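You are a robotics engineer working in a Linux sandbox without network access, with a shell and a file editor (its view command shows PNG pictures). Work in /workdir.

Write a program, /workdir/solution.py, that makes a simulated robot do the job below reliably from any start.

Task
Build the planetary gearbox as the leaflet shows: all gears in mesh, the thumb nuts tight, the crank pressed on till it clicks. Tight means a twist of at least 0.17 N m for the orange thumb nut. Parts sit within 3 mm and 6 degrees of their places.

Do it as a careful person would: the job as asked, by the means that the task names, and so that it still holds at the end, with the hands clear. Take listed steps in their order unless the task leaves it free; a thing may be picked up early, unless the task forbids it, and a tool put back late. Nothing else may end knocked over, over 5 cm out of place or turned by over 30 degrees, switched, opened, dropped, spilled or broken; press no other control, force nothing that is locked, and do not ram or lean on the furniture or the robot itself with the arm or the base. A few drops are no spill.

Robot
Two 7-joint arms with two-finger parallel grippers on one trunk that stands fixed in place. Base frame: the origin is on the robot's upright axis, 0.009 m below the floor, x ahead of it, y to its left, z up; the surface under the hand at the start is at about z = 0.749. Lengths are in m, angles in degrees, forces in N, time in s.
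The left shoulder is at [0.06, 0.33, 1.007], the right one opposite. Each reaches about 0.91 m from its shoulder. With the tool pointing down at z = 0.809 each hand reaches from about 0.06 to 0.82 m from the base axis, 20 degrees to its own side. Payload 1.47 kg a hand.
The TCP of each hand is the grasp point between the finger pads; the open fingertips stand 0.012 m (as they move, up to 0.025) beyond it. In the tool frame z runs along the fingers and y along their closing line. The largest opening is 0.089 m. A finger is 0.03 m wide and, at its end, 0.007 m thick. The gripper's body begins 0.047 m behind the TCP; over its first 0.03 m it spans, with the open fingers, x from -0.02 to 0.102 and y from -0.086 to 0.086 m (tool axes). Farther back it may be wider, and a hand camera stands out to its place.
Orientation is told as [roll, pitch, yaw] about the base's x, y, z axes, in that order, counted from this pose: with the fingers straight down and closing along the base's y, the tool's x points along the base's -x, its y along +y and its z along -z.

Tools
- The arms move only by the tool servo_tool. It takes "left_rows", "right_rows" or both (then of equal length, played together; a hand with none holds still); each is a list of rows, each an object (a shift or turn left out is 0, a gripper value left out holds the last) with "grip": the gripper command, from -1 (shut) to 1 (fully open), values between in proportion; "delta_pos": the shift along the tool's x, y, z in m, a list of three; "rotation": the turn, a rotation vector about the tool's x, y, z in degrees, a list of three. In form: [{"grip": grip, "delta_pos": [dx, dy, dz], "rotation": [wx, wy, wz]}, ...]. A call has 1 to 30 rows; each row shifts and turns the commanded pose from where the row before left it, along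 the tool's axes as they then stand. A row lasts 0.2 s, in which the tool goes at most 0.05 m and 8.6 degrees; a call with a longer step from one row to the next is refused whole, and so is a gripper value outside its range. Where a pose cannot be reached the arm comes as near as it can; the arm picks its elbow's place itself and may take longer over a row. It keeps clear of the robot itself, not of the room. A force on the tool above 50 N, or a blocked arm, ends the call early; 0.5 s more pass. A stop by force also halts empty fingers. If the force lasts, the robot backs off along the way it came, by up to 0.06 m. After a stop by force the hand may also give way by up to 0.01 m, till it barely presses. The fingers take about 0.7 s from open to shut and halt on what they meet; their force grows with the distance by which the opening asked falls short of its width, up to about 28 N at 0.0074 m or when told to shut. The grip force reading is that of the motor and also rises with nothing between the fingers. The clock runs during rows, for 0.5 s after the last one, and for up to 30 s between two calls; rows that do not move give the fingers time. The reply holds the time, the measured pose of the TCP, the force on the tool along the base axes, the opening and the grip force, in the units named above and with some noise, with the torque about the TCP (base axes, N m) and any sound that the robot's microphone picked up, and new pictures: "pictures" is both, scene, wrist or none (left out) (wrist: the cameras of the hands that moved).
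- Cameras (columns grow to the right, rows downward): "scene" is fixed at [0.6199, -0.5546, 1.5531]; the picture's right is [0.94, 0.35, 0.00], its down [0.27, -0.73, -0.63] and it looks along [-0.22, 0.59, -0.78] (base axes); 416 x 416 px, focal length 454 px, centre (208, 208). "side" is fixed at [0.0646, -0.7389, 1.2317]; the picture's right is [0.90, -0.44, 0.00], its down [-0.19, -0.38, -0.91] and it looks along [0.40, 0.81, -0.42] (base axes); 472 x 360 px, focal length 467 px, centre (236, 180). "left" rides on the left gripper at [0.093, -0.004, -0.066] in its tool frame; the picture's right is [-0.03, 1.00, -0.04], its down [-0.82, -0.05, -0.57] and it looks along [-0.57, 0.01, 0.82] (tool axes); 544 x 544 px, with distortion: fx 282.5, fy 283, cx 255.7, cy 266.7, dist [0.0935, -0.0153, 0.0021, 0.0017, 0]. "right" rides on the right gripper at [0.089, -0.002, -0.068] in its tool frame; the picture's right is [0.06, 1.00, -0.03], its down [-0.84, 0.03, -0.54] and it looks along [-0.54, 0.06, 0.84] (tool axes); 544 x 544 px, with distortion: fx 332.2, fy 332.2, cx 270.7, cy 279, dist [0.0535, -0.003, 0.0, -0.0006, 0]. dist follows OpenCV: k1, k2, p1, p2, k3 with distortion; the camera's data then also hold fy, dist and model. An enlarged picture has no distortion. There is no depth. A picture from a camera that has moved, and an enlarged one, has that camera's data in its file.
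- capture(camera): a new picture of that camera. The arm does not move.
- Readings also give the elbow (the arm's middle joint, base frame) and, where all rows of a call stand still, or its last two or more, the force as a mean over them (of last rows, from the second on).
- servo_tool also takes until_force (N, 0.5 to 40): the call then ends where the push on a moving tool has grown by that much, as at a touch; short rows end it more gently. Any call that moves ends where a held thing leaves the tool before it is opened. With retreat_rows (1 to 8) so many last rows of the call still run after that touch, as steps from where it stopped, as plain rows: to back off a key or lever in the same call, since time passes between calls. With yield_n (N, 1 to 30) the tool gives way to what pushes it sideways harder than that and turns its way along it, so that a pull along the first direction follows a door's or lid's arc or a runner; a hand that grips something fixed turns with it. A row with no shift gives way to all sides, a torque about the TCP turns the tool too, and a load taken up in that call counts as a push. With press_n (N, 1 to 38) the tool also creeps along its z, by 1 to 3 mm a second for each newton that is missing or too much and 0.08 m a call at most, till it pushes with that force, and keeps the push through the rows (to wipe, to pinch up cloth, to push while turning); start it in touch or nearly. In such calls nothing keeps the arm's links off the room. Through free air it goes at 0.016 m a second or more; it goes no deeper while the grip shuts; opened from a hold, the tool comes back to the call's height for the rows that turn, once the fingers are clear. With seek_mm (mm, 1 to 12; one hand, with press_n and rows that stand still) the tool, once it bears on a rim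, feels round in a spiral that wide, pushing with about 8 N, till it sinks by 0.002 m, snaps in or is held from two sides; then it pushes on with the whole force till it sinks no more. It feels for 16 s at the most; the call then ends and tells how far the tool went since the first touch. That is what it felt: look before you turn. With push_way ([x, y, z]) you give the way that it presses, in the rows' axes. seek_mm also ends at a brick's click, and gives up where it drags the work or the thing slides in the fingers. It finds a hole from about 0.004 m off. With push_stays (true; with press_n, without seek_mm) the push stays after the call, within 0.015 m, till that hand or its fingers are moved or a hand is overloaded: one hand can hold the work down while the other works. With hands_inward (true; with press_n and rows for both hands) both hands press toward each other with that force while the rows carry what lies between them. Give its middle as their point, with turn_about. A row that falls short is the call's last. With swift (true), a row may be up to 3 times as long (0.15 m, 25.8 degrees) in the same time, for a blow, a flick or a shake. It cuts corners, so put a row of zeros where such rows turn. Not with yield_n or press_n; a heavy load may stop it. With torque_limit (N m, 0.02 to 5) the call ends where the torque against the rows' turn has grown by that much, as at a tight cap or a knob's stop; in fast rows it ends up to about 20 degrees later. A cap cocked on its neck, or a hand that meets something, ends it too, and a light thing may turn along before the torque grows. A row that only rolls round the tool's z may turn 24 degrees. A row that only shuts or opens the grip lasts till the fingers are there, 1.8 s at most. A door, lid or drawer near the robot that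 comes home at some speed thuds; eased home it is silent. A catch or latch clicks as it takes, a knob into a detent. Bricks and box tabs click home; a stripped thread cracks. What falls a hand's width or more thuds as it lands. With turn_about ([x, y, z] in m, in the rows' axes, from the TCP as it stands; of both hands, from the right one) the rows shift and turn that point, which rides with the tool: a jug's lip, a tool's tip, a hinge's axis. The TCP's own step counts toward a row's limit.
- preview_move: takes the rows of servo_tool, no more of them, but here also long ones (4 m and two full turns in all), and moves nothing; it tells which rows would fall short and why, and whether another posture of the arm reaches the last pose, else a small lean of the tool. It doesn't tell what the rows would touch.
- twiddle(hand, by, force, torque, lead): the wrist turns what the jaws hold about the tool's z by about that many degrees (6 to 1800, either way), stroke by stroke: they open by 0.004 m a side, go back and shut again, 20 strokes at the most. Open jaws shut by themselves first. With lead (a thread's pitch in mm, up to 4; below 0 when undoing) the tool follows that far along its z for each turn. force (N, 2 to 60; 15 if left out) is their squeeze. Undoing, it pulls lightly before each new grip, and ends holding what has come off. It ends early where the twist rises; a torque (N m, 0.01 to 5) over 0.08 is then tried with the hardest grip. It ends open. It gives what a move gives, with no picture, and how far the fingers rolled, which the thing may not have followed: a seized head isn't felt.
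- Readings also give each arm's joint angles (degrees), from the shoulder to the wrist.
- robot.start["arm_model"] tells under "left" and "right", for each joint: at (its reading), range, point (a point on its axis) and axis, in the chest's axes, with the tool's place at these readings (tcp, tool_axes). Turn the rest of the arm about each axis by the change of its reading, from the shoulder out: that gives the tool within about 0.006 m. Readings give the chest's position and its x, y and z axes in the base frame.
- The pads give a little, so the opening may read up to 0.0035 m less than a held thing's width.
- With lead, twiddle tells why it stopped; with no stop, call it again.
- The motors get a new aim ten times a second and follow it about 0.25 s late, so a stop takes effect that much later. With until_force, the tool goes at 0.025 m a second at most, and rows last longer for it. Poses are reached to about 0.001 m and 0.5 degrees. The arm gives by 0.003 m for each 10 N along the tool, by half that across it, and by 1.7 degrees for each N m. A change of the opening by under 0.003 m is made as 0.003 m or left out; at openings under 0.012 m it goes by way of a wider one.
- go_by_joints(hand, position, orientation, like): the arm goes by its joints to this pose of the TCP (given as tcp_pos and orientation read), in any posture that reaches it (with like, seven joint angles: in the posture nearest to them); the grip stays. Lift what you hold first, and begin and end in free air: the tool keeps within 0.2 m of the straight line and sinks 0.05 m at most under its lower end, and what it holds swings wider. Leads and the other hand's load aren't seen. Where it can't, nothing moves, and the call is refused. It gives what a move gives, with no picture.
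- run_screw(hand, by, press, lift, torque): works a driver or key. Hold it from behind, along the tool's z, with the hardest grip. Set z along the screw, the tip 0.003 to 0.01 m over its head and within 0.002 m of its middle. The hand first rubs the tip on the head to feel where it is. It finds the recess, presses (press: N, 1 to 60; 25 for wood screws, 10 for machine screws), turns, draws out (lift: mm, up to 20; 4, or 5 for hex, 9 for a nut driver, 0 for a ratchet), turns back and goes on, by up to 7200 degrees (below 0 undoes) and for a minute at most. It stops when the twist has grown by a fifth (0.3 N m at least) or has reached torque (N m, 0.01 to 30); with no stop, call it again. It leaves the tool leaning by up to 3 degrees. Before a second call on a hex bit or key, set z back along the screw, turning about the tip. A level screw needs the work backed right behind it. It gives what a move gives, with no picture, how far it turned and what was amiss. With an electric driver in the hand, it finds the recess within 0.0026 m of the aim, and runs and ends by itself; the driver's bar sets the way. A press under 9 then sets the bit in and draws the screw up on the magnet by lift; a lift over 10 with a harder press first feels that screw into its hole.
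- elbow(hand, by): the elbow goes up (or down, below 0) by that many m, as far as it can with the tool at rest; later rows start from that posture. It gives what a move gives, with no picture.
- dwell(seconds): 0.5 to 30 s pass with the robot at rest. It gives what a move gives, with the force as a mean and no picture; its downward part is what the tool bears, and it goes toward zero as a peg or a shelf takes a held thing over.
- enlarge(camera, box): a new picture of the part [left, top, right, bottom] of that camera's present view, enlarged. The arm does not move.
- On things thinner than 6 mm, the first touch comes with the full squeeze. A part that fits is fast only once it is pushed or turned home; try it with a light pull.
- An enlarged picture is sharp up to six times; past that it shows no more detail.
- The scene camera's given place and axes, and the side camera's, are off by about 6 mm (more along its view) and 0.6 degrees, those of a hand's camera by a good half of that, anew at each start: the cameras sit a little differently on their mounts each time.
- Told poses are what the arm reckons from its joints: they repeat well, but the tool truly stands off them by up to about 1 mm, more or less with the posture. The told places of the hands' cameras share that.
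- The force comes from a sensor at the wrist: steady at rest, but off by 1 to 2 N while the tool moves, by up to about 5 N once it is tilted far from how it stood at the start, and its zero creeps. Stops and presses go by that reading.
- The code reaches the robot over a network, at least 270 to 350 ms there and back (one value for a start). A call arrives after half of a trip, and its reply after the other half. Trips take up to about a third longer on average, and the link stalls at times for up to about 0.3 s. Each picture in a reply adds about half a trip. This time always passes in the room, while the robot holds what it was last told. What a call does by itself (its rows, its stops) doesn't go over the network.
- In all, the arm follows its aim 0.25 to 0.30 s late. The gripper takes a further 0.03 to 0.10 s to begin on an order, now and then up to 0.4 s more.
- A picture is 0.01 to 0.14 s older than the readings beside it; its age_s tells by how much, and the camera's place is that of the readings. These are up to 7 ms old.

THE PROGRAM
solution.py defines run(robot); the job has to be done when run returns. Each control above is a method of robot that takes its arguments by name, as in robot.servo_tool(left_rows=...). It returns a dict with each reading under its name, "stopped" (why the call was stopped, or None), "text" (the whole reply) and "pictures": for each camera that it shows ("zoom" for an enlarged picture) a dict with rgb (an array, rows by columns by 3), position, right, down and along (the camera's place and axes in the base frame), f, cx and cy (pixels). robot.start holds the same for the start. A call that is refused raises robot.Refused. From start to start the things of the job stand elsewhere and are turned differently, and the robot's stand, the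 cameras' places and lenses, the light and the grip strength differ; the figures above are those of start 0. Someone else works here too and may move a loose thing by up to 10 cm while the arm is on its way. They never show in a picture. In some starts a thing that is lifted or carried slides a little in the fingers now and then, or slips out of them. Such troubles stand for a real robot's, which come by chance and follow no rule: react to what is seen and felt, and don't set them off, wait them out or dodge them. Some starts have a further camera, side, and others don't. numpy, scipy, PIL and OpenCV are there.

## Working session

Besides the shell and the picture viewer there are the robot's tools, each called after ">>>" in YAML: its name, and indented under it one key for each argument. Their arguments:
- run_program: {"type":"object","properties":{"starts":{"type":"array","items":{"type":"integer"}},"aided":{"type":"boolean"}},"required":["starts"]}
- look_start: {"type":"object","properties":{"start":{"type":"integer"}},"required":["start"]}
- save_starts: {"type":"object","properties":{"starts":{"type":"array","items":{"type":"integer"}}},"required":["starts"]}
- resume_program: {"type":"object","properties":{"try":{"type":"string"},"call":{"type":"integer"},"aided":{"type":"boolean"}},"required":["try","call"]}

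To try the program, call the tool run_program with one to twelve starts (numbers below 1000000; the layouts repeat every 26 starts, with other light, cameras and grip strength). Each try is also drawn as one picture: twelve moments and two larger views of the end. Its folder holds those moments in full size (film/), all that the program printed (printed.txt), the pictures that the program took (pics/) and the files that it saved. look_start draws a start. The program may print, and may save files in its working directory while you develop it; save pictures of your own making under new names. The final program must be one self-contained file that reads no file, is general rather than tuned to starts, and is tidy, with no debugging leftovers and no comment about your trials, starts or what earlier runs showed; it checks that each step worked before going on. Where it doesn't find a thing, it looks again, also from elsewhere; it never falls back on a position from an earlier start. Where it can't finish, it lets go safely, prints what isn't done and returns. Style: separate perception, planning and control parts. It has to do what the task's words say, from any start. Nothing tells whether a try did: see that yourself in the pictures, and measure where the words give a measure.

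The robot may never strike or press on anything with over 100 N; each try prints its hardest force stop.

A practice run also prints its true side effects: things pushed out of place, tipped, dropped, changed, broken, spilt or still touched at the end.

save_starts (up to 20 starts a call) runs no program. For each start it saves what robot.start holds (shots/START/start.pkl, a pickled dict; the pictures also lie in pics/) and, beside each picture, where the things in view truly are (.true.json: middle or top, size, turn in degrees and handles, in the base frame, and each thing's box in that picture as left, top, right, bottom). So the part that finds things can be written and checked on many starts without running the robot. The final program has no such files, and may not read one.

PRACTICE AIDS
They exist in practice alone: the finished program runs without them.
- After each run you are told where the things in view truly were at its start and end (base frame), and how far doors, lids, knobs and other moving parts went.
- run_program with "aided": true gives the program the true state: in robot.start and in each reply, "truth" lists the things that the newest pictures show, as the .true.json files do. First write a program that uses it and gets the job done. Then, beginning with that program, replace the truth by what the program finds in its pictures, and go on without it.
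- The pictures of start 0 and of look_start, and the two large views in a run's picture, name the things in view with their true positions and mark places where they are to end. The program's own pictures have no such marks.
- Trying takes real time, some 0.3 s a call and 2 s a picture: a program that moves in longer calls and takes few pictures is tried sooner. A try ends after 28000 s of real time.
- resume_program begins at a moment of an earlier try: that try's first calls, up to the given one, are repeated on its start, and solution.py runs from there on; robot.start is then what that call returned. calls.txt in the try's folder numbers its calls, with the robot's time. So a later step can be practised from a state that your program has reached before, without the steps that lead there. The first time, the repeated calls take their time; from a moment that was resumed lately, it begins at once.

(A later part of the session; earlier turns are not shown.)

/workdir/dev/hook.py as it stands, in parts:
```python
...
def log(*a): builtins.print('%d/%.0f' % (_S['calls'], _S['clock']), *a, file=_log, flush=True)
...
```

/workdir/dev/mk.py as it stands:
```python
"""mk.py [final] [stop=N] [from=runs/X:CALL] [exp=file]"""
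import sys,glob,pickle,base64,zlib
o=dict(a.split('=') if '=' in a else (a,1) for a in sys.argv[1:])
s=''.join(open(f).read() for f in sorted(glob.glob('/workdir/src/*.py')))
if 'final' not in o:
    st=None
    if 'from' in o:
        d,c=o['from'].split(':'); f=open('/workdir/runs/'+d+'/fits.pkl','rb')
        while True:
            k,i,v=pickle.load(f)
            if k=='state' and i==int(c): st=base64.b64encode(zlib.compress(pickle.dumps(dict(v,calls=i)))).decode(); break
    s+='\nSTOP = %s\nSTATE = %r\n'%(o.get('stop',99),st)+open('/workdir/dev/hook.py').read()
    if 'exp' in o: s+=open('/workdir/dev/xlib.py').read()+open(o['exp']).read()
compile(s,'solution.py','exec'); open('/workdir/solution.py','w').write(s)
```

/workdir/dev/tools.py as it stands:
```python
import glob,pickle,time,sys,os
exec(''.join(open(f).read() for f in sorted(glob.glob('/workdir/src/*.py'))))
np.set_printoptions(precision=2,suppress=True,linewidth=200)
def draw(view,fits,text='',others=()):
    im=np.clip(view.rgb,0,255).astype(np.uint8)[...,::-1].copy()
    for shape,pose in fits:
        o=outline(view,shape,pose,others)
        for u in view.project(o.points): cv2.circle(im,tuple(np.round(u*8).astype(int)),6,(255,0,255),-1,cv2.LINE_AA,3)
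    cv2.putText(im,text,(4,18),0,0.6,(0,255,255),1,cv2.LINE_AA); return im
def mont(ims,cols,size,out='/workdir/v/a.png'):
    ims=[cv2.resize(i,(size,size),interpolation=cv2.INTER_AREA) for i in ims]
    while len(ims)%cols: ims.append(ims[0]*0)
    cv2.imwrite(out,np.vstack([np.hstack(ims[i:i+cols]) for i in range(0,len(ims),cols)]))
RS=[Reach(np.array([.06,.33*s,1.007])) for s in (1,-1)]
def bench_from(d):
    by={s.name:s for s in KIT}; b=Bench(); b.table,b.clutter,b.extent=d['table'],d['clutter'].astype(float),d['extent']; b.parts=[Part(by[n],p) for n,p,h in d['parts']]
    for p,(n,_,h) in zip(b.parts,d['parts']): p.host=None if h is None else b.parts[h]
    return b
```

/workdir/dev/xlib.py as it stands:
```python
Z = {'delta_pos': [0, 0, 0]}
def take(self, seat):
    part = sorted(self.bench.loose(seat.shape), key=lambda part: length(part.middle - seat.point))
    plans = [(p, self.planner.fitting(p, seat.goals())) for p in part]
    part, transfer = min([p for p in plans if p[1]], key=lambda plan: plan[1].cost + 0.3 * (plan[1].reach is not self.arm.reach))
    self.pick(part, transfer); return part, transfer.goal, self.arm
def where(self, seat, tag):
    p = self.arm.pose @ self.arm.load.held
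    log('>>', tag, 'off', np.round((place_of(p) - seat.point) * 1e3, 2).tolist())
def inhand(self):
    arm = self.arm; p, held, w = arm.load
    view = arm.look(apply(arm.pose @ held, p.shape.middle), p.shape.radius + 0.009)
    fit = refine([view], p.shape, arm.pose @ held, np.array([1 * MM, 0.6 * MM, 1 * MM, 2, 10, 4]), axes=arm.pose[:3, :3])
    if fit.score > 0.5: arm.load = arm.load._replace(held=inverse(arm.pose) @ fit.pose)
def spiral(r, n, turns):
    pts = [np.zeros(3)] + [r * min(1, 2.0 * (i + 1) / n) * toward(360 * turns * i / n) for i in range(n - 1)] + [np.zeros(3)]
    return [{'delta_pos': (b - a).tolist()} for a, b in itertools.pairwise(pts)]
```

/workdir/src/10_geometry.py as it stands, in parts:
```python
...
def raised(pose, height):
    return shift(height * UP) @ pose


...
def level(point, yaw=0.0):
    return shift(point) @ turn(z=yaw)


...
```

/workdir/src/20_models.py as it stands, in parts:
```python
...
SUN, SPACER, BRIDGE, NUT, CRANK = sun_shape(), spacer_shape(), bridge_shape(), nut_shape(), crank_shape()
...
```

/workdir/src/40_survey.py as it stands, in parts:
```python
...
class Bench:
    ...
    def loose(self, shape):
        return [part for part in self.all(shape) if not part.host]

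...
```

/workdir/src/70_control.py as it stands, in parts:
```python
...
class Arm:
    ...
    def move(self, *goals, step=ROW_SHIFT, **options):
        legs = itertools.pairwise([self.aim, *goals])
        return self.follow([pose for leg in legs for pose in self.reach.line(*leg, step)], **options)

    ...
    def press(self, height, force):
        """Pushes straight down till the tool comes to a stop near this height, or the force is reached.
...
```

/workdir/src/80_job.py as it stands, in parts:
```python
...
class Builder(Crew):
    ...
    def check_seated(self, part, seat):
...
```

>>> resume_program:
  try: "022_start0"
  call: 492

```text
start 0: the program ran to its end; ended at 876 s after 55 calls; force stops 0; side effects: none; picture: runs/024_start0/film.png
truly, at the start (base frame, m): gearbox base middle [0.431, 0.039, 0.787], turned -78.0 degrees; red bearing middle [0.481, -0.103, 0.753], turned 104.0 degrees; red bearing middle [0.359, -0.085, 0.753], turned 155.0 degrees; red bearing middle [0.281, 0.07, 0.753], turned 145.0 degrees; red bearing middle [0.327, 0.186, 0.753], turned -36.0 degrees; red bearing middle [0.261, 0.213, 0.753], turned 35.0 degrees; planet carrier middle [0.552, 0.223, 0.758], turned -50.0 degrees; ring gear middle [0.371, 0.31, 0.761], turned -157.0 degrees; planet gear middle [0.557, 0.023, 0.762], turned 29.0 degrees; planet gear middle [0.593, 0.384, 0.762], turned -69.0 degrees; planet gear middle [0.446, 0.21, 0.762], turned 35.0 degrees; sun gear middle [0.339, -0.303, 0.777], turned 14.0 degrees; three-armed bridge middle [0.473, -0.217, 0.754], turned -99.0 degrees; white spacer middle [0.518, 0.326, 0.758], turned 168.0 degrees; white spacer middle [0.631, -0.175, 0.758], turned -167.0 degrees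; white spacer middle [0.324, -0.042, 0.758], turned 93.0 degrees
truly, at the end (base frame, m): gearbox base middle [0.429, 0.038, 0.787], turned -78.0 degrees; red bearing middle [0.43, 0.038, 0.813], turned 40.0 degrees; planet carrier middle [0.426, 0.029, 0.773], turned -111.0 degrees; ring gear middle [0.426, 0.029, 0.775], turned 162.0 degrees; planet gear middle [0.407, 0.065, 0.787], turned 15.0 degrees; planet gear middle [0.41, 0.006, 0.789], turned -62.0 degrees; planet gear middle [0.464, 0.044, 0.787], turned 45.0 degrees; sun gear middle [0.429, 0.038, 0.801], turned 20.0 degrees; three-armed bridge middle [0.447, 0.042, 0.809], turned -78.0 degrees; white spacer middle [0.407, -0.029, 0.796], turned 172.0 degrees; white spacer middle [0.498, 0.052, 0.796], turned -156.0 degrees; white spacer middle [0.381, 0.091, 0.796], turned 87.0 degrees; orange thumb nut middle [0.32, 0.134, 0.756], turned -4.0 degrees; orange thumb nut middle [0.39, -0.123, 0.756], turned -69.0 degrees; orange thumb nut middle [0.297, -0.117, 0.756], turned 169.0 degrees; hand crank middle [0.424, 0.054, 0.835], turned 108.0 degrees
```

```bash
cd /workdir; W=250 dev/L 024 496 999 ">>|servo|Error|PICK|fit|SETB"; python3 dev/show.py 024_start0 490-600
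```

```text
496 PICK crank(571.8 -121.0 9.9 y112.4 t89.8) T(R c1.0 open70 goal(522.9 -202.1 10.0 y112.4 t89.8))
497 r 8 [547.2 -112.6 101.] [0.2 -0.1 -157.5] F [0.2 0.5 0.3] T0.04 gap14.7
498 r 1 [546.9 -113. 101.1] [0.2 0. -157.5] F [0.4 0.1 0.1] T0.03 gap70.1
499 fit [499] crank (570.9 -121.0 10.7 y112.3 t89.4) d [-0.9 -0. 0.9] dy-0.1 s0.99
500 r 2 [558.4 -106.2 59.7] [1.7 -0.8 -157.6] F [0. -0.1 0.2] T0.03 gap70.1
501 r 8 uf4 [558.6 -107. 23.6] [1.6 -0.7 -157.6] F [0.6 0.2 0.4] T0.03 gap70.1
502 r 1 [558.6 -107.1 24.] [1.6 -0.7 -157.6] F [0.5 0.1 0.5] T0.03 gap55.0
503 r 6 [510.6 -186.5 54.9] [0. 0. -157.6] F [0.4 -0.2 0.3] T0.02 gap55.0
504 fit [504] crank (522.8 -200.6 40.8 y112.3 t90.0) d [-0.1 0.2 -0.1] dy-0.0 s0.94
505 r 13 uf3 [510.9 -186.9 24.3] [0.1 0.4 -157.6] F [0.4 0. 0.9] T0.03 gap55.0 @13: TOUCH
506 r 1 [511.3 -188. 24.1] [0.1 0.4 -157.6] F [0.3 0. 0.5] T0.03 gap62.1
506 >> plan 21.604532957077026
506 PICK crank(523.5 -200.7 10.6 y112.3 t89.6) T(R c2.4 open70 goal(539.1 -198.9 3.7 y105.0 t22.6))
507 r 3 [499.5 -192.8 101.3] [0.1 0.2 -157.6] F [0.4 -0.2 0.2] T0.03 gap62.1
508 r 1 [499.8 -192.6 102.] [0.1 0.1 -157.6] F [0.4 -0.1 0.2] T0.04 gap68.8
509 fit [509] crank (523.6 -201.1 10.7 y112.4 t89.4) d [0.1 -0.4 0.1] dy0.0 s0.99
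510 r 3 [533.4 -177.6 59.5] [1.5 -10.9 -158.2] F [0.3 -0.4 0.1] T0.03 gap68.8
511 r 7 uf4 [533.7 -177.9 25.3] [1.5 -10.8 -158.2] F [0.5 0. 0.3] T0.03 gap68.8
512 r 1 [533.7 -177.9 25.5] [1.5 -10.8 -158.1] F [0.4 -0.2 0.4] T0.03 gap55.0
514 r 13 [526.9 -184.2 55.7] [0.2 56.9 -162.4] F [-0.4 0.2 0.9] T0.00 gap55.0
515 fit [515] crank (539.4 -198.4 32.9 y105.0 t22.4) d [0.2 0.2 0.1] dy-0.0 s0.75
516 r 13 uf3 [527.4 -183.3 26.] [-0.7 57. -163.2] F [-0.7 0.6 3.3] T0.00 gap55.0
517 r 1 [526.8 -184. 24.5] [-0.7 57. -163.1] F [-0.7 0.3 0.6] T-0.03 gap62.4
519 r 1 [526.7 -184. 24.6] [-0.7 57. -163.1] F [-0.6 0.4 0.6] T-0.03 gap74.2
520 r 1 [502.5 -191.3 41.] [-0.7 56.9 -163.1] F [-0.4 0.3 0.3] T-0.01 gap74.2
521 r 5 [450.8 -209.4 61.7] [-0.1 40.2 -162.6] F [-0.4 0.2 0.9] T0.00 gap74.2
522 fit [522] crank (538.3 -197.8 0.1 y107.7 t0.0) d [-1.5 -0.1 0.1] dy2.8 s0.71
522 PICK crank(538.3 -197.8 0.1 y107.7 t0.0) T(R c0.6 open34 goal(429.6 38.0 70.0 y108.9 t0.0))
523 r 15 [520.9 -148.6 106.1] [0.2 -0.1 107.7] F [0. -0.3 0.1] T0.03 gap74.2
524 r 1 [521.1 -148.1 106.4] [0.2 0.1 107.8] F [0.2 -0.1 0.4] T0.03 gap34.6
525 fit [525] crank (538.6 -197.6 0.3 y107.8 t0.0) d [0.4 0.1 0.3] dy0.0 s0.79
526 r 2 [538.8 -198.1 70.1] [0. 0. 107.7] F [0.5 -0.2 0.1] T0.03 gap34.6
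527 r 9 uf4 [538.6 -197.6 27.9] [0. 0. 107.7] F [0.4 -0.1 0.4] T0.04 gap34.6
528 r 1 [538.5 -197.8 28.] [0. 0. 107.7] F [0.3 0. 0.5] T0.04 gap19.8
529 r 9 [434. 18.7 157.1] [0.2 0.1 108.7] F [0.7 -0.1 0.2] T0.04 gap19.8
530 fit [530] gearbox base (429.1 38.5 -0.6 y11.7 t0.0) d [0. 0.5 0.1] dy-0.1 s0.80
531 fit [531] sun gear (429.7 38.4 23.8 y18.8 t0.3) d [0. -0.1 0.] dy0.0 s0.99
532 fit [532] crank (434.0 19.7 128.6 y108.9 t0.4) d [0.1 0.1 -0.] dy0.1 s0.80
533 r 1 [429.9 38. 124.8] [-0.5 -0.2 108.8] F [-0.2 0.4 0.2] T0.04 gap19.8
534 r 3 uf5 [429.7 37.7 114.] [-0.4 -0.2 108.8] F [0.4 -0.1 0.2] T0.04 gap19.8
535 r 17 uf2.5 [429.5 38.3 98.6] [-0.4 -0.2 108.8] F [0.2 -0.1 0.9] T0.04 gap19.8 @16: TOUCH
535 >> touch off [0.08, 0.29, 0.94]
536 r 5 uf2.5 [429.4 38.2 98.6] [-0.4 -0.2 108.8] F [0.2 -0.1 1.1] T0.04 gap19.8 @4: TOUCH
536 >> touch off [-0.02, 0.19, 0.94]
537 r 1 [429.5 38.2 98.6] [-0.4 -0.2 108.8] F [0.3 0.1 0.6] T0.04 gap27.2
538 r 1 [429.9 39.1 113.9] [-0.4 -0.2 108.8] F [0.3 -0.3 0.3] T0.04 gap27.2
539 r 1 [430. 39. 113.7] [-0.4 -0.2 108.8] F [0.3 -0.3 0.2] T0.03 gap0.0
541 r 10 uf2 [430.1 39.2 108.7] [-0.4 -0.2 108.8] F [0.1 0. 0.9] T0.03 gap0.0 @6: TOUCH
542 r 1 [429.9 38.5 108.3] [-0.7 -0.4 108.8] F [0.8 1.2 6.5] T0.03 gap0.0
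543 r 1 [430.4 39.6 110.4] [-0.4 -0.2 108.8] F [0.3 -0.1 0.5] T0.03 gap0.0
543 >> pressed to 1.4687158613626572
544 r 1 [429.2 38.4 134.] [-0.4 -0.2 108.9] F [0.2 0.1 0.5] T0.04 gap0.0
546 r 2 [410.6 89. 177.2] [0. -0.3 108.8] F [0.2 0. 0.5] T0.04 gap0.0
547 fit [545, 547] crank (429.5 37.8 71.1 y108.4 t0.3) d [0. -1. 1.7] dy-0.5 s0.86
```

```bash
cd /workdir; cat > dev/x3.py <<'E'
def experiment(self, seat):
    T = self.bench.table; arm = self.arm = self.arms[1]; arm.aim = arm.pose
    low = arm.press(arm.pose[2, 3] - 0.01, 38); log('>> pressed to', (low - T) * 1e3)
    part = self.bench.loose(CRANK)[0]; part.pose = level([.4295, .0378, T + .068], 108.4)
    arm.move(raised(arm.aim, 0.02))
    self.check_seated(part, seat)
    raise SystemExit
E
python3 dev/mk.py from=022_start0:492 exp=dev/x3.py
```

```text
(no output)
```

>>> resume_program:
  try: "024_start0"
  call: 541

```text
start 0: the program ran to its end; ended at 883 s after 13 calls; force stops 0; side effects: none; picture: runs/025_start0/film.png
truly, at the start (base frame, m): gearbox base middle [0.431, 0.039, 0.787], turned -78.0 degrees; red bearing middle [0.481, -0.103, 0.753], turned 104.0 degrees; red bearing middle [0.359, -0.085, 0.753], turned 155.0 degrees; red bearing middle [0.281, 0.07, 0.753], turned 145.0 degrees; red bearing middle [0.327, 0.186, 0.753], turned -36.0 degrees; red bearing middle [0.261, 0.213, 0.753], turned 35.0 degrees; planet carrier middle [0.552, 0.223, 0.758], turned -50.0 degrees; ring gear middle [0.371, 0.31, 0.761], turned -157.0 degrees; planet gear middle [0.557, 0.023, 0.762], turned 29.0 degrees; planet gear middle [0.593, 0.384, 0.762], turned -69.0 degrees; planet gear middle [0.446, 0.21, 0.762], turned 35.0 degrees; sun gear middle [0.339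, -0.303, 0.777], turned 14.0 degrees; three-armed bridge middle [0.473, -0.217, 0.754], turned -99.0 degrees; white spacer middle [0.518, 0.326, 0.758], turned 168.0 degrees; white spacer middle [0.631, -0.175, 0.758], turned -167.0 degrees; white spacer middle [0.324, -0.042, 0.758], turned 93.0 degrees
truly, at the end (base frame, m): gearbox base middle [0.429, 0.038, 0.787], turned -78.0 degrees; red bearing middle [0.43, 0.038, 0.813], turned 40.0 degrees; planet carrier middle [0.426, 0.029, 0.773], turned -111.0 degrees; ring gear middle [0.426, 0.029, 0.775], turned 162.0 degrees; planet gear middle [0.407, 0.065, 0.787], turned 15.0 degrees; planet gear middle [0.41, 0.006, 0.789], turned -62.0 degrees; planet gear middle [0.464, 0.044, 0.787], turned 45.0 degrees; sun gear middle [0.429, 0.038, 0.801], turned 20.0 degrees; three-armed bridge middle [0.447, 0.041, 0.81], turned -78.0 degrees; white spacer middle [0.407, -0.029, 0.796], turned 172.0 degrees; white spacer middle [0.498, 0.052, 0.796], turned -155.0 degrees; white spacer middle [0.382, 0.091, 0.796], turned 87.0 degrees; orange thumb nut middle [0.32, 0.134, 0.756], turned -4.0 degrees; orange thumb nut middle [0.39, -0.123, 0.756], turned -69.0 degrees; orange thumb nut middle [0.297, -0.117, 0.756], turned 169.0 degrees; hand crank middle [0.424, 0.055, 0.833], turned 109.0 degrees
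```

```bash
cd /workdir; W=250 dev/L 025 0 999 ">>|servo|Error|PICK|fit|SETB"; python3 dev/show.py 024_start0 513 515 518 522 532 025_start0 500-520
```

```text
494 r 1 [430.1 38.9 108.3] [-0.6 -0.3 108.8] F [-0.3 0.6 7.1] T0.03 gap0.0
495 r 1 [430.1 38.7 108.] [-0.9 -0.4 108.8] F [0.5 0.4 13.5] T0.04 gap0.0
496 r 1 [429.9 39.1 107.] [-0.9 -0.4 108.7] F [-0.9 -0.1 17.6] T0.04 gap0.0 heard: snap
497 r 1 [430. 39. 106.9] [-1.1 -0.5 108.8] F [-1.9 0.1 24.3] T0.03 gap0.0
498 r 1 [430.1 39. 106.8] [-1.3 -0.6 108.8] F [-3.3 -0.5 31.2] T0.03 gap0.0
499 r 1 [430. 39. 106.7] [-1.7 -0.6 108.8] F [-2.9 -0.5 37.3] T0.04 gap0.0
500 r 1 [429.9 39. 106.7] [-1.8 -0.6 108.8] F [-2.3 -0.4 40.1] T0.04 gap0.0
501 r 1 [430.1 38.6 108.2] [-0.4 -0.2 108.8] F [0.5 0.2 0.8] T0.04 gap0.0
501 >> pressed to 106.72144264930606
502 r 1 [429.8 38.9 128.7] [-0.4 -0.2 108.8] F [0.2 0.1 0.5] T0.04 gap0.0
504 r 2 [410.6 87.9 175.9] [0. -0.3 108.7] F [0.4 0. 0.4] T0.03 gap0.0
505 fit [503, 505] crank (429.5 37.9 70.1 y108.6 t0.8) d [0.4 -0.9 2.1] dy0.2 s0.86
```

View /workdir/v/a.png

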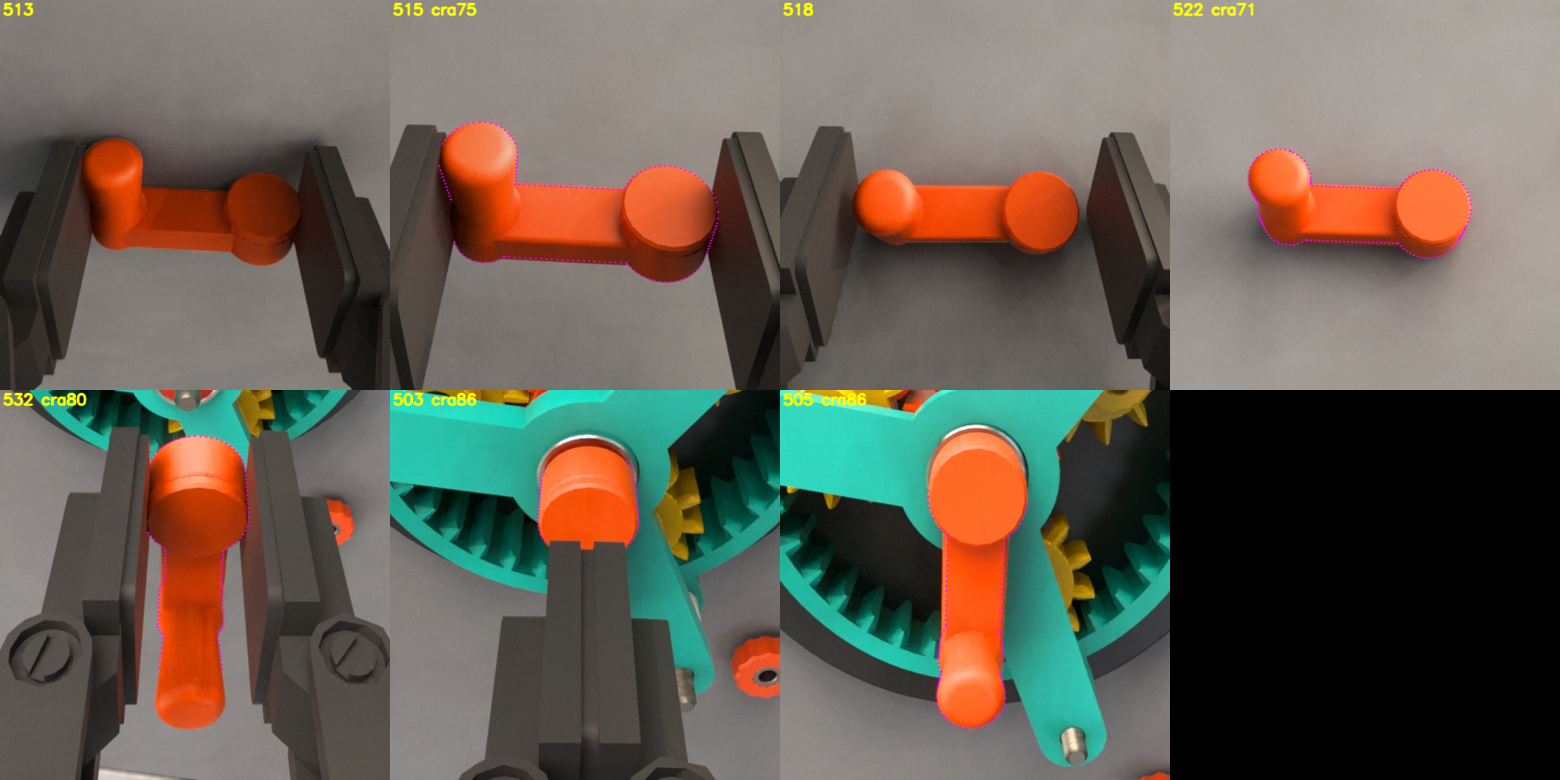

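```bash
cd /workdir && ls -la . src dev && wc -l src/* dev/* && cat src/10_geometry.py src/20_models.py
```

```text
.:
total 152
drwxr-xr-x   9 agent agent   4096 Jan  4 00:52 .
drwxr-xr-x  22 root  root    4096 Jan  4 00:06 ..
drwxr-xr-x   2 agent agent   4096 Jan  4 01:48 dev
drwxr-xr-x   2 agent agent   4096 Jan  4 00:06 pics
drwxr-xr-x  24 agent agent   4096 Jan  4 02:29 runs
drwxr-xr-x 102 agent agent   4096 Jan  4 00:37 shots
-rw-r--r--   1 agent agent 114702 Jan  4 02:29 solution.py
drwxr-xr-x   2 agent agent   4096 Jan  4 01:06 src
drwxr-xr-x   3 agent agent   4096 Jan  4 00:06 start0
drwxr-xr-x   2 agent agent   4096 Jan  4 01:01 v

dev:
total 120
drwxr-xr-x 2 agent agent 4096 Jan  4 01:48 .
drwxr-xr-x 9 agent agent 4096 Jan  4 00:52 ..
-rwxr-xr-x 1 agent agent  381 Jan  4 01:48 L
-rw-r--r-- 1 agent agent  293 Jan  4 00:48 cal0.pkl
-rw-r--r-- 1 agent agent 1646 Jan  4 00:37 cranks.py
-rw-r--r-- 1 agent agent 1763 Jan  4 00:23 e1.py
-rw-r--r-- 1 agent agent 3585 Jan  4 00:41 e2.py
-rw-r--r-- 1 agent agent 1218 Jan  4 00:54 e3.py
-rw-r--r-- 1 agent agent 1481 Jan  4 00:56 e4.py
-rw-r--r-- 1 agent agent 7019 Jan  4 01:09 hook.py
-rw-r--r-- 1 agent agent 5919 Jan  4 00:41 lib0.py
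-rw-r--r-- 1 agent agent 2470 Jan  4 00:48 meas.py
-rw-r--r-- 1 agent agent 4645 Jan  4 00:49 meas2.py
-rw-r--r-- 1 agent agent 1350 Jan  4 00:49 meas3.py
-rw-r--r-- 1 agent agent  789 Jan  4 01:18 mk.py
-rw-r--r-- 1 agent agent  556 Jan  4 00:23 mont.py
-rw-r--r-- 1 agent agent 3572 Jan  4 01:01 opt.py
-rw-r--r-- 1 agent agent 1874 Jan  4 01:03 p1.py
-rw-r--r-- 1 agent agent 1188 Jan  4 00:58 s1.py
-rw-r--r-- 1 agent agent 2116 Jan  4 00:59 s2.py
-rw-r--r-- 1 agent agent 1530 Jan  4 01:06 show.py
-rw-r--r-- 1 agent agent 1486 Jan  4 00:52 t1.py
-rw-r--r-- 1 agent agent 1146 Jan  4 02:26 tools.py
-rw-r--r-- 1 agent agent  567 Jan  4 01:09 x1.py
-rw-r--r-- 1 agent agent 1572 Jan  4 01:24 x2.py
-rw-r--r-- 1 agent agent  371 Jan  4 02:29 x3.py
-rw-r--r-- 1 agent agent 1158 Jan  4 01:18 xlib.py

src:
total 96
drwxr-xr-x 2 agent agent  4096 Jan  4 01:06 .
drwxr-xr-x 9 agent agent  4096 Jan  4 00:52 ..
-rw-r--r-- 1 agent agent  3152 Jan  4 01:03 10_geometry.py
-rw-r--r-- 1 agent agent 11541 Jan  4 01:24 20_models.py
-rw-r--r-- 1 agent agent 13015 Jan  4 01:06 30_fit.py
-rw-r--r-- 1 agent agent  9489 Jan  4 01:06 40_survey.py
-rw-r--r-- 1 agent agent  3607 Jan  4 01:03 50_reach.py
-rw-r--r-- 1 agent agent 11779 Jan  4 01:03 60_plan.py
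-rw-r--r-- 1 agent agent  2956 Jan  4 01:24 65_leaflet.py
-rw-r--r-- 1 agent agent  6204 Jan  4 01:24 70_control.py
-rw-r--r-- 1 agent agent 13205 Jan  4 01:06 80_job.py
   116 src/10_geometry.py
   230 src/20_models.py
   235 src/30_fit.py
   188 src/40_survey.py
    73 src/50_reach.py
   189 src/60_plan.py
    59 src/65_leaflet.py
   125 src/70_control.py
   260 src/80_job.py
     3 dev/L
     0 dev/cal0.pkl
    26 dev/cranks.py
    31 dev/e1.py
    48 dev/e2.py
    21 dev/e3.py
    27 dev/e4.py
    95 dev/hook.py
    99 dev/lib0.py
    37 dev/meas.py
    51 dev/meas2.py
    17 dev/meas3.py
    14 dev/mk.py
    10 dev/mont.py
    49 dev/opt.py
    29 dev/p1.py
    19 dev/s1.py
    29 dev/s2.py
    27 dev/show.py
    19 dev/t1.py
    18 dev/tools.py
    12 dev/x1.py
    24 dev/x2.py
     7 dev/x3.py
    17 dev/xlib.py
  2204 total
"""Builds the planetary gearbox of the leaflet with a two-armed robot.

The file has five parts: geometry and the models of the parts, perception (pictures to poses), planning
(poses to grasps and paths), control (the arms) and the job itself (the leaflet's steps, each one checked).
Lengths are in metres and angles in degrees; only the models are written down in millimetres.
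A pose is a 4 x 4 matrix, in the base frame unless its name says otherwise.
"""
import itertools
from collections import namedtuple
from functools import cached_property, lru_cache

import cv2
import numpy as np
from scipy.optimize import least_squares
from scipy.spatial import ConvexHull, cKDTree
from scipy.spatial.transform import Rotation

# ----------------------------------------------------------------------------------------------------------------
# Geometry
# ----------------------------------------------------------------------------------------------------------------

MM = 0.001
UP = np.array([0.0, 0.0, 1.0])
FINGERS_DOWN = np.diag([-1.0, 1.0, -1.0, 1.0])


def wrap(angle, period=360.0):
    return (angle + period / 2) % period - period / 2


def length(vectors):
    return np.linalg.norm(vectors, axis=-1)


def unit(vectors):
    return vectors / np.maximum(length(vectors), 1e-12)[..., None]


def heading(vector):
    return np.degrees(np.arctan2(vector[..., 1], vector[..., 0]))


def toward(angle):
    """The level unit vector with this heading."""
    return np.array([np.cos(np.radians(angle)), np.sin(np.radians(angle)), 0.0])


def shift(vector):
    pose = np.eye(4)
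    pose[:3, 3] = vector
    return pose


def turn(x=0.0, y=0.0, z=0.0):
    """The pose of a rotation vector."""
    pose = np.eye(4)
    pose[:3, :3] = cv2.Rodrigues(np.radians(np.array([x, y, z], float)))[0]
    return pose


def turn_of(pose):
    return Rotation.from_matrix(pose[:3, :3]).as_rotvec(degrees=True)


def inverse(pose):
    return np.linalg.inv(pose)


def apply(pose, points):
    return np.asarray(points) @ pose[:3, :3].T + pose[:3, 3]


def place_of(pose):
    return pose[..., :3, 3]


def placed(pose, point):
    """The pose with the same axes at another point."""
    return shift(point - place_of(pose)) @ pose


def raised(pose, height):
    return shift(height * UP) @ pose


def yaw_of(pose):
    return heading(pose[:3, 0])


def tilt_of(pose):
    return np.degrees(np.arccos(np.clip(pose[..., 2, 2], -1, 1)))


def level(point, yaw=0.0):
    return shift(point) @ turn(z=yaw)


def swing(start, end):
    """The smallest rotation vector that takes one direction into another."""
    axis = np.cross(start, end)
    return unit(axis) * np.degrees(np.arctan2(length(axis), np.dot(start, end)))


def thinned(points, cell):
    return points[np.sort(np.unique(np.floor(points / cell), axis=0, return_index=True)[1])]


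def box_corners(boxes):
    return np.array([corner for box in boxes for corner in itertools.product(*box.T)])


def distance_to_segment(points, start, end):
    share = np.clip((points - start) @ (end - start) / ((end - start) @ (end - start)), 0, 1)
    return length(points - start - share[:, None] * (end - start))


# ----------------------------------------------------------------------------------------------------------------
# Models: each thing is a set of convex solids and of circles on their faces; its origin is under its axis
# ----------------------------------------------------------------------------------------------------------------

PLAIN, RED, TEAL, YELLOW, WHITE = 'plain', 'red', 'teal', 'yellow', 'white'
THIRDS = (0, 120, 240)
STUD_CIRCLE, PLANET_CIRCLE = 71, 36
PIN_TOP, STUD_TOP = 40, 75

# outward is 1 where the tint lies inside the circle, -1 where it lies around it; facing is 1 on a top face.
Circle = namedtuple('Circle', 'radius z tint outward facing at', defaults=(PLAIN, 1, 1, (0, 0)))


class Solid:
    def __init__(self, tint, corners_mm):
        self.tint = tint
        self.corners = np.array(corners_mm, float) * MM
        self.faces = np.unique(ConvexHull(self.corners).equations.round(7), axis=0)
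        self.middle = self.corners.mean(axis=0)
        self.radius = length(self.corners - self.middle).max()


class Shape:
    """period is the turn about z after which the shape looks the same, 0 for a round one."""

    def __init__(self, name, tint, period, solids, circles=()):
        self.name, self.tint, self.period, self.solids, self.circles = name, tint, period, solids, circles
        self.corners = np.vstack([solid.corners for solid in solids])
        self.height = self.corners[:, 2].max()
        self.middle = (self.corners.min(axis=0) + self.corners.max(axis=0)) / 2 * (UP if period < 360 else 1)
        self.radius = length(self.corners - self.middle).max()
        self.footprint = length((self.corners - self.middle)[:, :2]).max()
        self.middles = np.array([solid.middle for solid in solids])
        self.radii = np.array([solid.radius for solid in solids])

    @cached_property
    def cloud(self):
        """Points a few millimetres apart all over the shape."""
        points = [self.corners]
        for solid in self.solids:
            spans = zip(solid.corners.min(axis=0), solid.corners.max(axis=0))
            grid = np.array(list(itertools.product(*(np.linspace(*span, int(np.ptp(span) / (4 * MM)) + 3)
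                                                     for span in spans))))
            walls = [np.c_[solid.corners[:, :2], np.full(len(solid.corners), z)] for z in np.unique(grid[:, 2])]
            grid = np.vstack([grid, *walls])
            depth = -(grid @ solid.faces[:, :3].T + solid.faces[:, 3]).max(axis=1)
            points.append(grid[(depth > -0.1 * MM) & (depth < 1 * MM)])
        return thinned(np.vstack(points), 2 * MM)


def polar(radius, angle):
    return radius * toward(angle)[:2]


def turned(tint, profile, at=(0, 0), facets=36):
    """A solid of revolution from (radius, z) pairs."""
    fuller = 1 + (np.pi / facets) ** 2 / 3
    return Solid(tint, [(*(at + polar(radius * fuller, angle)), z)
                        for radius, z in profile for angle in np.arange(facets) * 360 / facets])


def spoke(tint, angle, corners):
    """A solid from (radius, half width, z) corners, mirrored about the ray at this angle."""
    return Solid(tint, [(*(polar(radius, angle) + polar(side * half, angle + 90)), z)
                        for radius, half, z in corners for side in (-1, 1)])


def bar(tint, angle, start, end, half, height):
    return spoke(tint, angle, [(radius, half, z) for radius in (start, end) for z in (0, height)])


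def gear_body(tint, foot):
    flank = [(14.6, 1.75), (16.3, 2.1), (18, 1.8), (19.5, 1.1), (20.6, 0.4)]
    corners = [(radius, half, z) for radius, half in flank for z in (foot + 2, foot + 14)]
    corners += [(radius, half, z) for radius, half in ((14.6, 0.6), (20.6, 0.15)) for z in (foot, foot + 16)]
    return ([turned(tint, [(14.6, foot), (15, foot + 0.4), (15, foot + 15.6), (14.6, foot + 16)])]
            + [spoke(tint, angle, corners) for angle in range(0, 360, 30)])


def base_shape():
    studs = [polar(STUD_CIRCLE, angle) for angle in THIRDS]
    solids = [turned(PLAIN, [(84, 0), (84, 13.4), (83.4, 14)], facets=120),
              turned(PLAIN, [(3.8, 14), (3.8, PIN_TOP - 2), (2.6, PIN_TOP)], facets=24)]
    solids += [turned(PLAIN, [(3, 14), (3, STUD_TOP - 1.7), (2, STUD_TOP)], at, 24) for at in studs]
    return Shape('gearbox base', PLAIN, 120, solids,
                 [Circle(2.6, PIN_TOP)] + [Circle(2, STUD_TOP, at=at) for at in studs])


def bearing_shape():
    circles = [Circle(radius, z, RED, outward, facing)
               for z, facing in ((6.7, 1), (0.3, -1)) for radius, outward in ((9.4, 1), (5.95, -1))]
    return Shape('bearing', RED, 0, [turned(PLAIN, [(10.6, 0), (11, 0.4), (11, 6.6), (10.6, 7)])], circles)


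def carrier_shape():
    pins = [polar(PLANET_CIRCLE, angle) for angle in THIRDS]
    solids = [turned(WHITE, [(18, 0), (18, 9.4)])] + [bar(WHITE, angle, 0, 36, 10, 9.4) for angle in THIRDS]
    solids += [turned(WHITE, [(10, 0), (10, 9.4)], at) for at in pins]
    solids += [turned(WHITE, [(3.8, 9.4), (3.8, 16.9), (2.6, 18.9)], at, 24) for at in pins]
    return Shape('planet carrier', WHITE, 120, solids, [Circle(5.4, 9.4, WHITE, -1), Circle(12, 0, WHITE, -1, -1)])


def ring_shape():
    lugs = [polar(STUD_CIRCLE, angle) for angle in THIRDS]
    wall = [(radius, half, z) for radius, half in ((57.3, 5.1), (62.92, 5.52)) for z in (0, 24)]
    tooth = [(radius, half, z) for radius, half in ((57.4, 2.9), (51.8, 0.5)) for z in (2.8, 21.5)]
    tooth += [(radius, half, z) for radius, half in ((57.4, 1), (51.8, 0.4)) for z in (0, 24)]
    solids = [spoke(TEAL, angle, corners) for angle in range(5, 360, 10) for corners in (wall, tooth)]
    solids += [bar(TEAL, angle, 60, STUD_CIRCLE, 9, 24) for angle in THIRDS]
    solids += [turned(TEAL, [(9, 0), (9, 24)], at) for at in lugs]
    return Shape('ring gear', TEAL, 120, solids, [Circle(3.4, 24, TEAL, -1, at=at) for at in lugs])


def planet_shape():
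    return Shape('planet gear', YELLOW, 30, gear_body(YELLOW, 0) + [turned(YELLOW, [(9, 16), (9, 24.6), (8.6, 25)])],
                 [Circle(5.1, 25), Circle(11.4, 0, facing=-1)])


def sun_shape():
    solids = [turned(RED, [(8, 0), (8, 27.4), (7.6, 27.8)]),
              turned(PLAIN, [(3.8, 27.8), (3.8, 54.2), (2.6, 56.2)], facets=24)]
    return Shape('sun gear', RED, 30, gear_body(RED, 1.8) + solids, [Circle(2.6, 56.2)])


def spacer_shape():
    circles = [Circle(radius, z, PLAIN, 1, facing) for radius, z, facing in
               ((7.25, 18, 1), (4.4, 18, 1), (3.3, 17.1, 1), (7.25, 0, -1), (4.4, 0, -1), (3.3, 0.9, -1))]
    return Shape('spacer', WHITE, 0, [turned(PLAIN, [(7.1, 0), (7.5, 0.4), (7.5, 17.6), (7.1, 18)])], circles)


def bridge_shape():
    ends = [polar(STUD_CIRCLE, angle) for angle in THIRDS]
    solids = [turned(TEAL, [(18, 0), (18, 9.2)])] + [bar(TEAL, angle, 0, STUD_CIRCLE, 9, 9.2) for angle in THIRDS]
    solids += [turned(TEAL, [(9, 0), (9, 9.2)], at) for at in ends]
    return Shape('bridge', TEAL, 120, solids, [Circle(11.2, 9.2)] + [Circle(3.4, 9.2, at=at) for at in ends])


def nut_shape():
    lobe = [(radius - inset, half, z) for radius, half in ((11.3, 3), (12.2, 1.3), (12.5, 0.4))
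            for inset, z in ((1, 3), (0, 4), (0, 12), (1, 13))]
    solids = [turned(RED, [(7, 0), (7, 3)]), turned(RED, [(10.7, 3), (11.7, 4), (11.7, 12), (10.7, 13)])]
    return Shape('thumb nut', RED, 30, solids + [spoke(RED, angle, lobe) for angle in range(0, 360, 30)],
                 [Circle(5.45, 13, RED, -1)])


def crank_shape():
    solids = [turned(RED, [(9.6, 0), (10, 0.4), (10, 13.1), (9.2, 14.1)]), bar(RED, 0, 0, 38, 6, 9.1),
              turned(RED, [(7.5, 0), (7.5, 9.1), (6.05, 10.6)], (38, 0)),
              turned(RED, [(6.05, 10.6), (7.3, 27), (6.6, 28.7), (4.5, 30)], (38, 0))]
    return Shape('crank', RED, 360, solids, [Circle(5.1, 0, facing=-1)])


BASE, BEARING, CARRIER, RING, PLANET = base_shape(), bearing_shape(), carrier_shape(), ring_shape(), planet_shape()
SUN, SPACER, BRIDGE, NUT, CRANK = sun_shape(), spacer_shape(), bridge_shape(), nut_shape(), crank_shape()
KIT = {BASE: 1, BEARING: 5, CARRIER: 1, RING: 1, PLANET: 3, SUN: 1, SPACER: 3, BRIDGE: 1, NUT: 3, CRANK: 1}

# The turns about its own x by which a part can come to rest.
RESTS = {PLANET: (90, 142, 180), SUN: (90, 114), SPACER: (90,), NUT: (90, 180), CRANK: (90, -90),
         CARRIER: (180,), BEARING: (90,)}

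# Where the jaws can shut on a thing: the middle between them, the headings of their closing line, the width, and
# the span of heights that the pads may touch. fits tells that the part can be built in while held so.
Hold = namedtuple('Hold', 'at headings width low high fits', defaults=(True,))
ANY_HEADING, BETWEEN_TEETH = range(0, 360, 15), range(15, 360, 30)
HOLDS = {
    BASE: [Hold((0, 0), ANY_HEADING, 7.6, 20, 38)],
    BEARING: [Hold((0, 0), ANY_HEADING, 22, 1.6, 7)],
    CARRIER: [Hold(polar(33, angle), (angle - 90, angle + 90), 20, 2, 9.4) for angle in THIRDS],
    RING: [Hold(polar(56.5, lug + angle), (lug + angle, lug + angle + 180), 13, low, 24)
           for lug in THIRDS for angle in (30, 40, 60, 80, 90) for low in (12.5, 19)],
    PLANET: [Hold((0, 0), ANY_HEADING, 18, 17.6, 25), Hold((0, 0), BETWEEN_TEETH, 40, 2, 14, False)],
    SUN: [Hold((0, 0), ANY_HEADING, 16, 19.8, 27.8), Hold((0, 0), BETWEEN_TEETH, 40, 2, 16, False)],
    SPACER: [Hold((0, 0), ANY_HEADING, 15, 4, 18)],
    BRIDGE: [Hold(polar(34, angle), (angle - 90, angle + 90), 18, 1.8, 9.2) for angle in THIRDS],
    NUT: [Hold((0, 0), BETWEEN_TEETH, 24.3, 4, 12)],
    CRANK: [Hold((0, 0), (90, 270), 20, 3, 14), Hold((17.75, 0), (0, 180), 55.5, 1.6, 14, False)],
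}

FULL_GAP, LETTING_GO = 0.089, 0.007


def fingertip(gap):
    """How far the fingertips stand beyond the TCP at this opening; they swing on 55 mm links."""
    return np.sqrt(0.055 ** 2 - (gap / 2 - 0.009) ** 2) - 0.0298


@lru_cache(maxsize=None)
def hand_boxes(gap):
    """The hand as boxes in the tool frame, each as its lowest and highest corner."""
    pad, tip = gap / 2 / MM, fingertip(gap) / MM
    finger = [((-15, pad, tip - 48), (15, pad + 7, tip)),
              ((-12, pad + 7, tip - 48), (12, pad + 14, tip - 12.5)),
              ((-13, pad + 2, tip - 56), (13, pad + 27, tip - 39)),
              ((-13, pad + 2, -70), (13, 63 + 0.55 * pad, tip - 56))]
    mirrored = [((x0, -y1, z0), (x1, -y0, z1)) for (x0, y0, z0), (x1, y1, z1) in finger]
    body = [((-22, -52, -78), (33, 52, -36)), ((-57, -52, -125), (40, 52, -78)),
            ((-42, -55, -200), (42, 55, -125)), ((33, -8, -125), (90, 8, -85)), ((72, -17, -102), (116, 17, -58))]
    return np.array(finger + mirrored + body) * MM


@lru_cache(maxsize=None)
def hand_shape(gap_mm):
    return Shape('hand', PLAIN, 360, [Solid(PLAIN, box_corners([box]) / MM) for box in hand_boxes(gap_mm * MM)[:9]])


class Part:
    """A thing as last seen. Once it is built in, host is the thing that it rides on."""

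    def __init__(self, shape, pose):
        self.shape, self.pose, self.host = shape, pose, None

    @property
    def middle(self):
        return apply(self.pose, self.shape.middle)

    @property
    def cloud(self):
        return apply(self.pose, self.shape.cloud)

    @property
    def upright(self):
        return tilt_of(self.pose) < 25


def lying(shape, tilt):
    """The pose of a shape that rests on the plane z = 0 with this tilt, its middle over the origin."""
    pose = turn(x=tilt) @ turn(z=15 if tilt and shape.period == 30 else 0) @ shift(-shape.middle)
    return raised(pose, -apply(pose, shape.corners)[:, 2].min())
```

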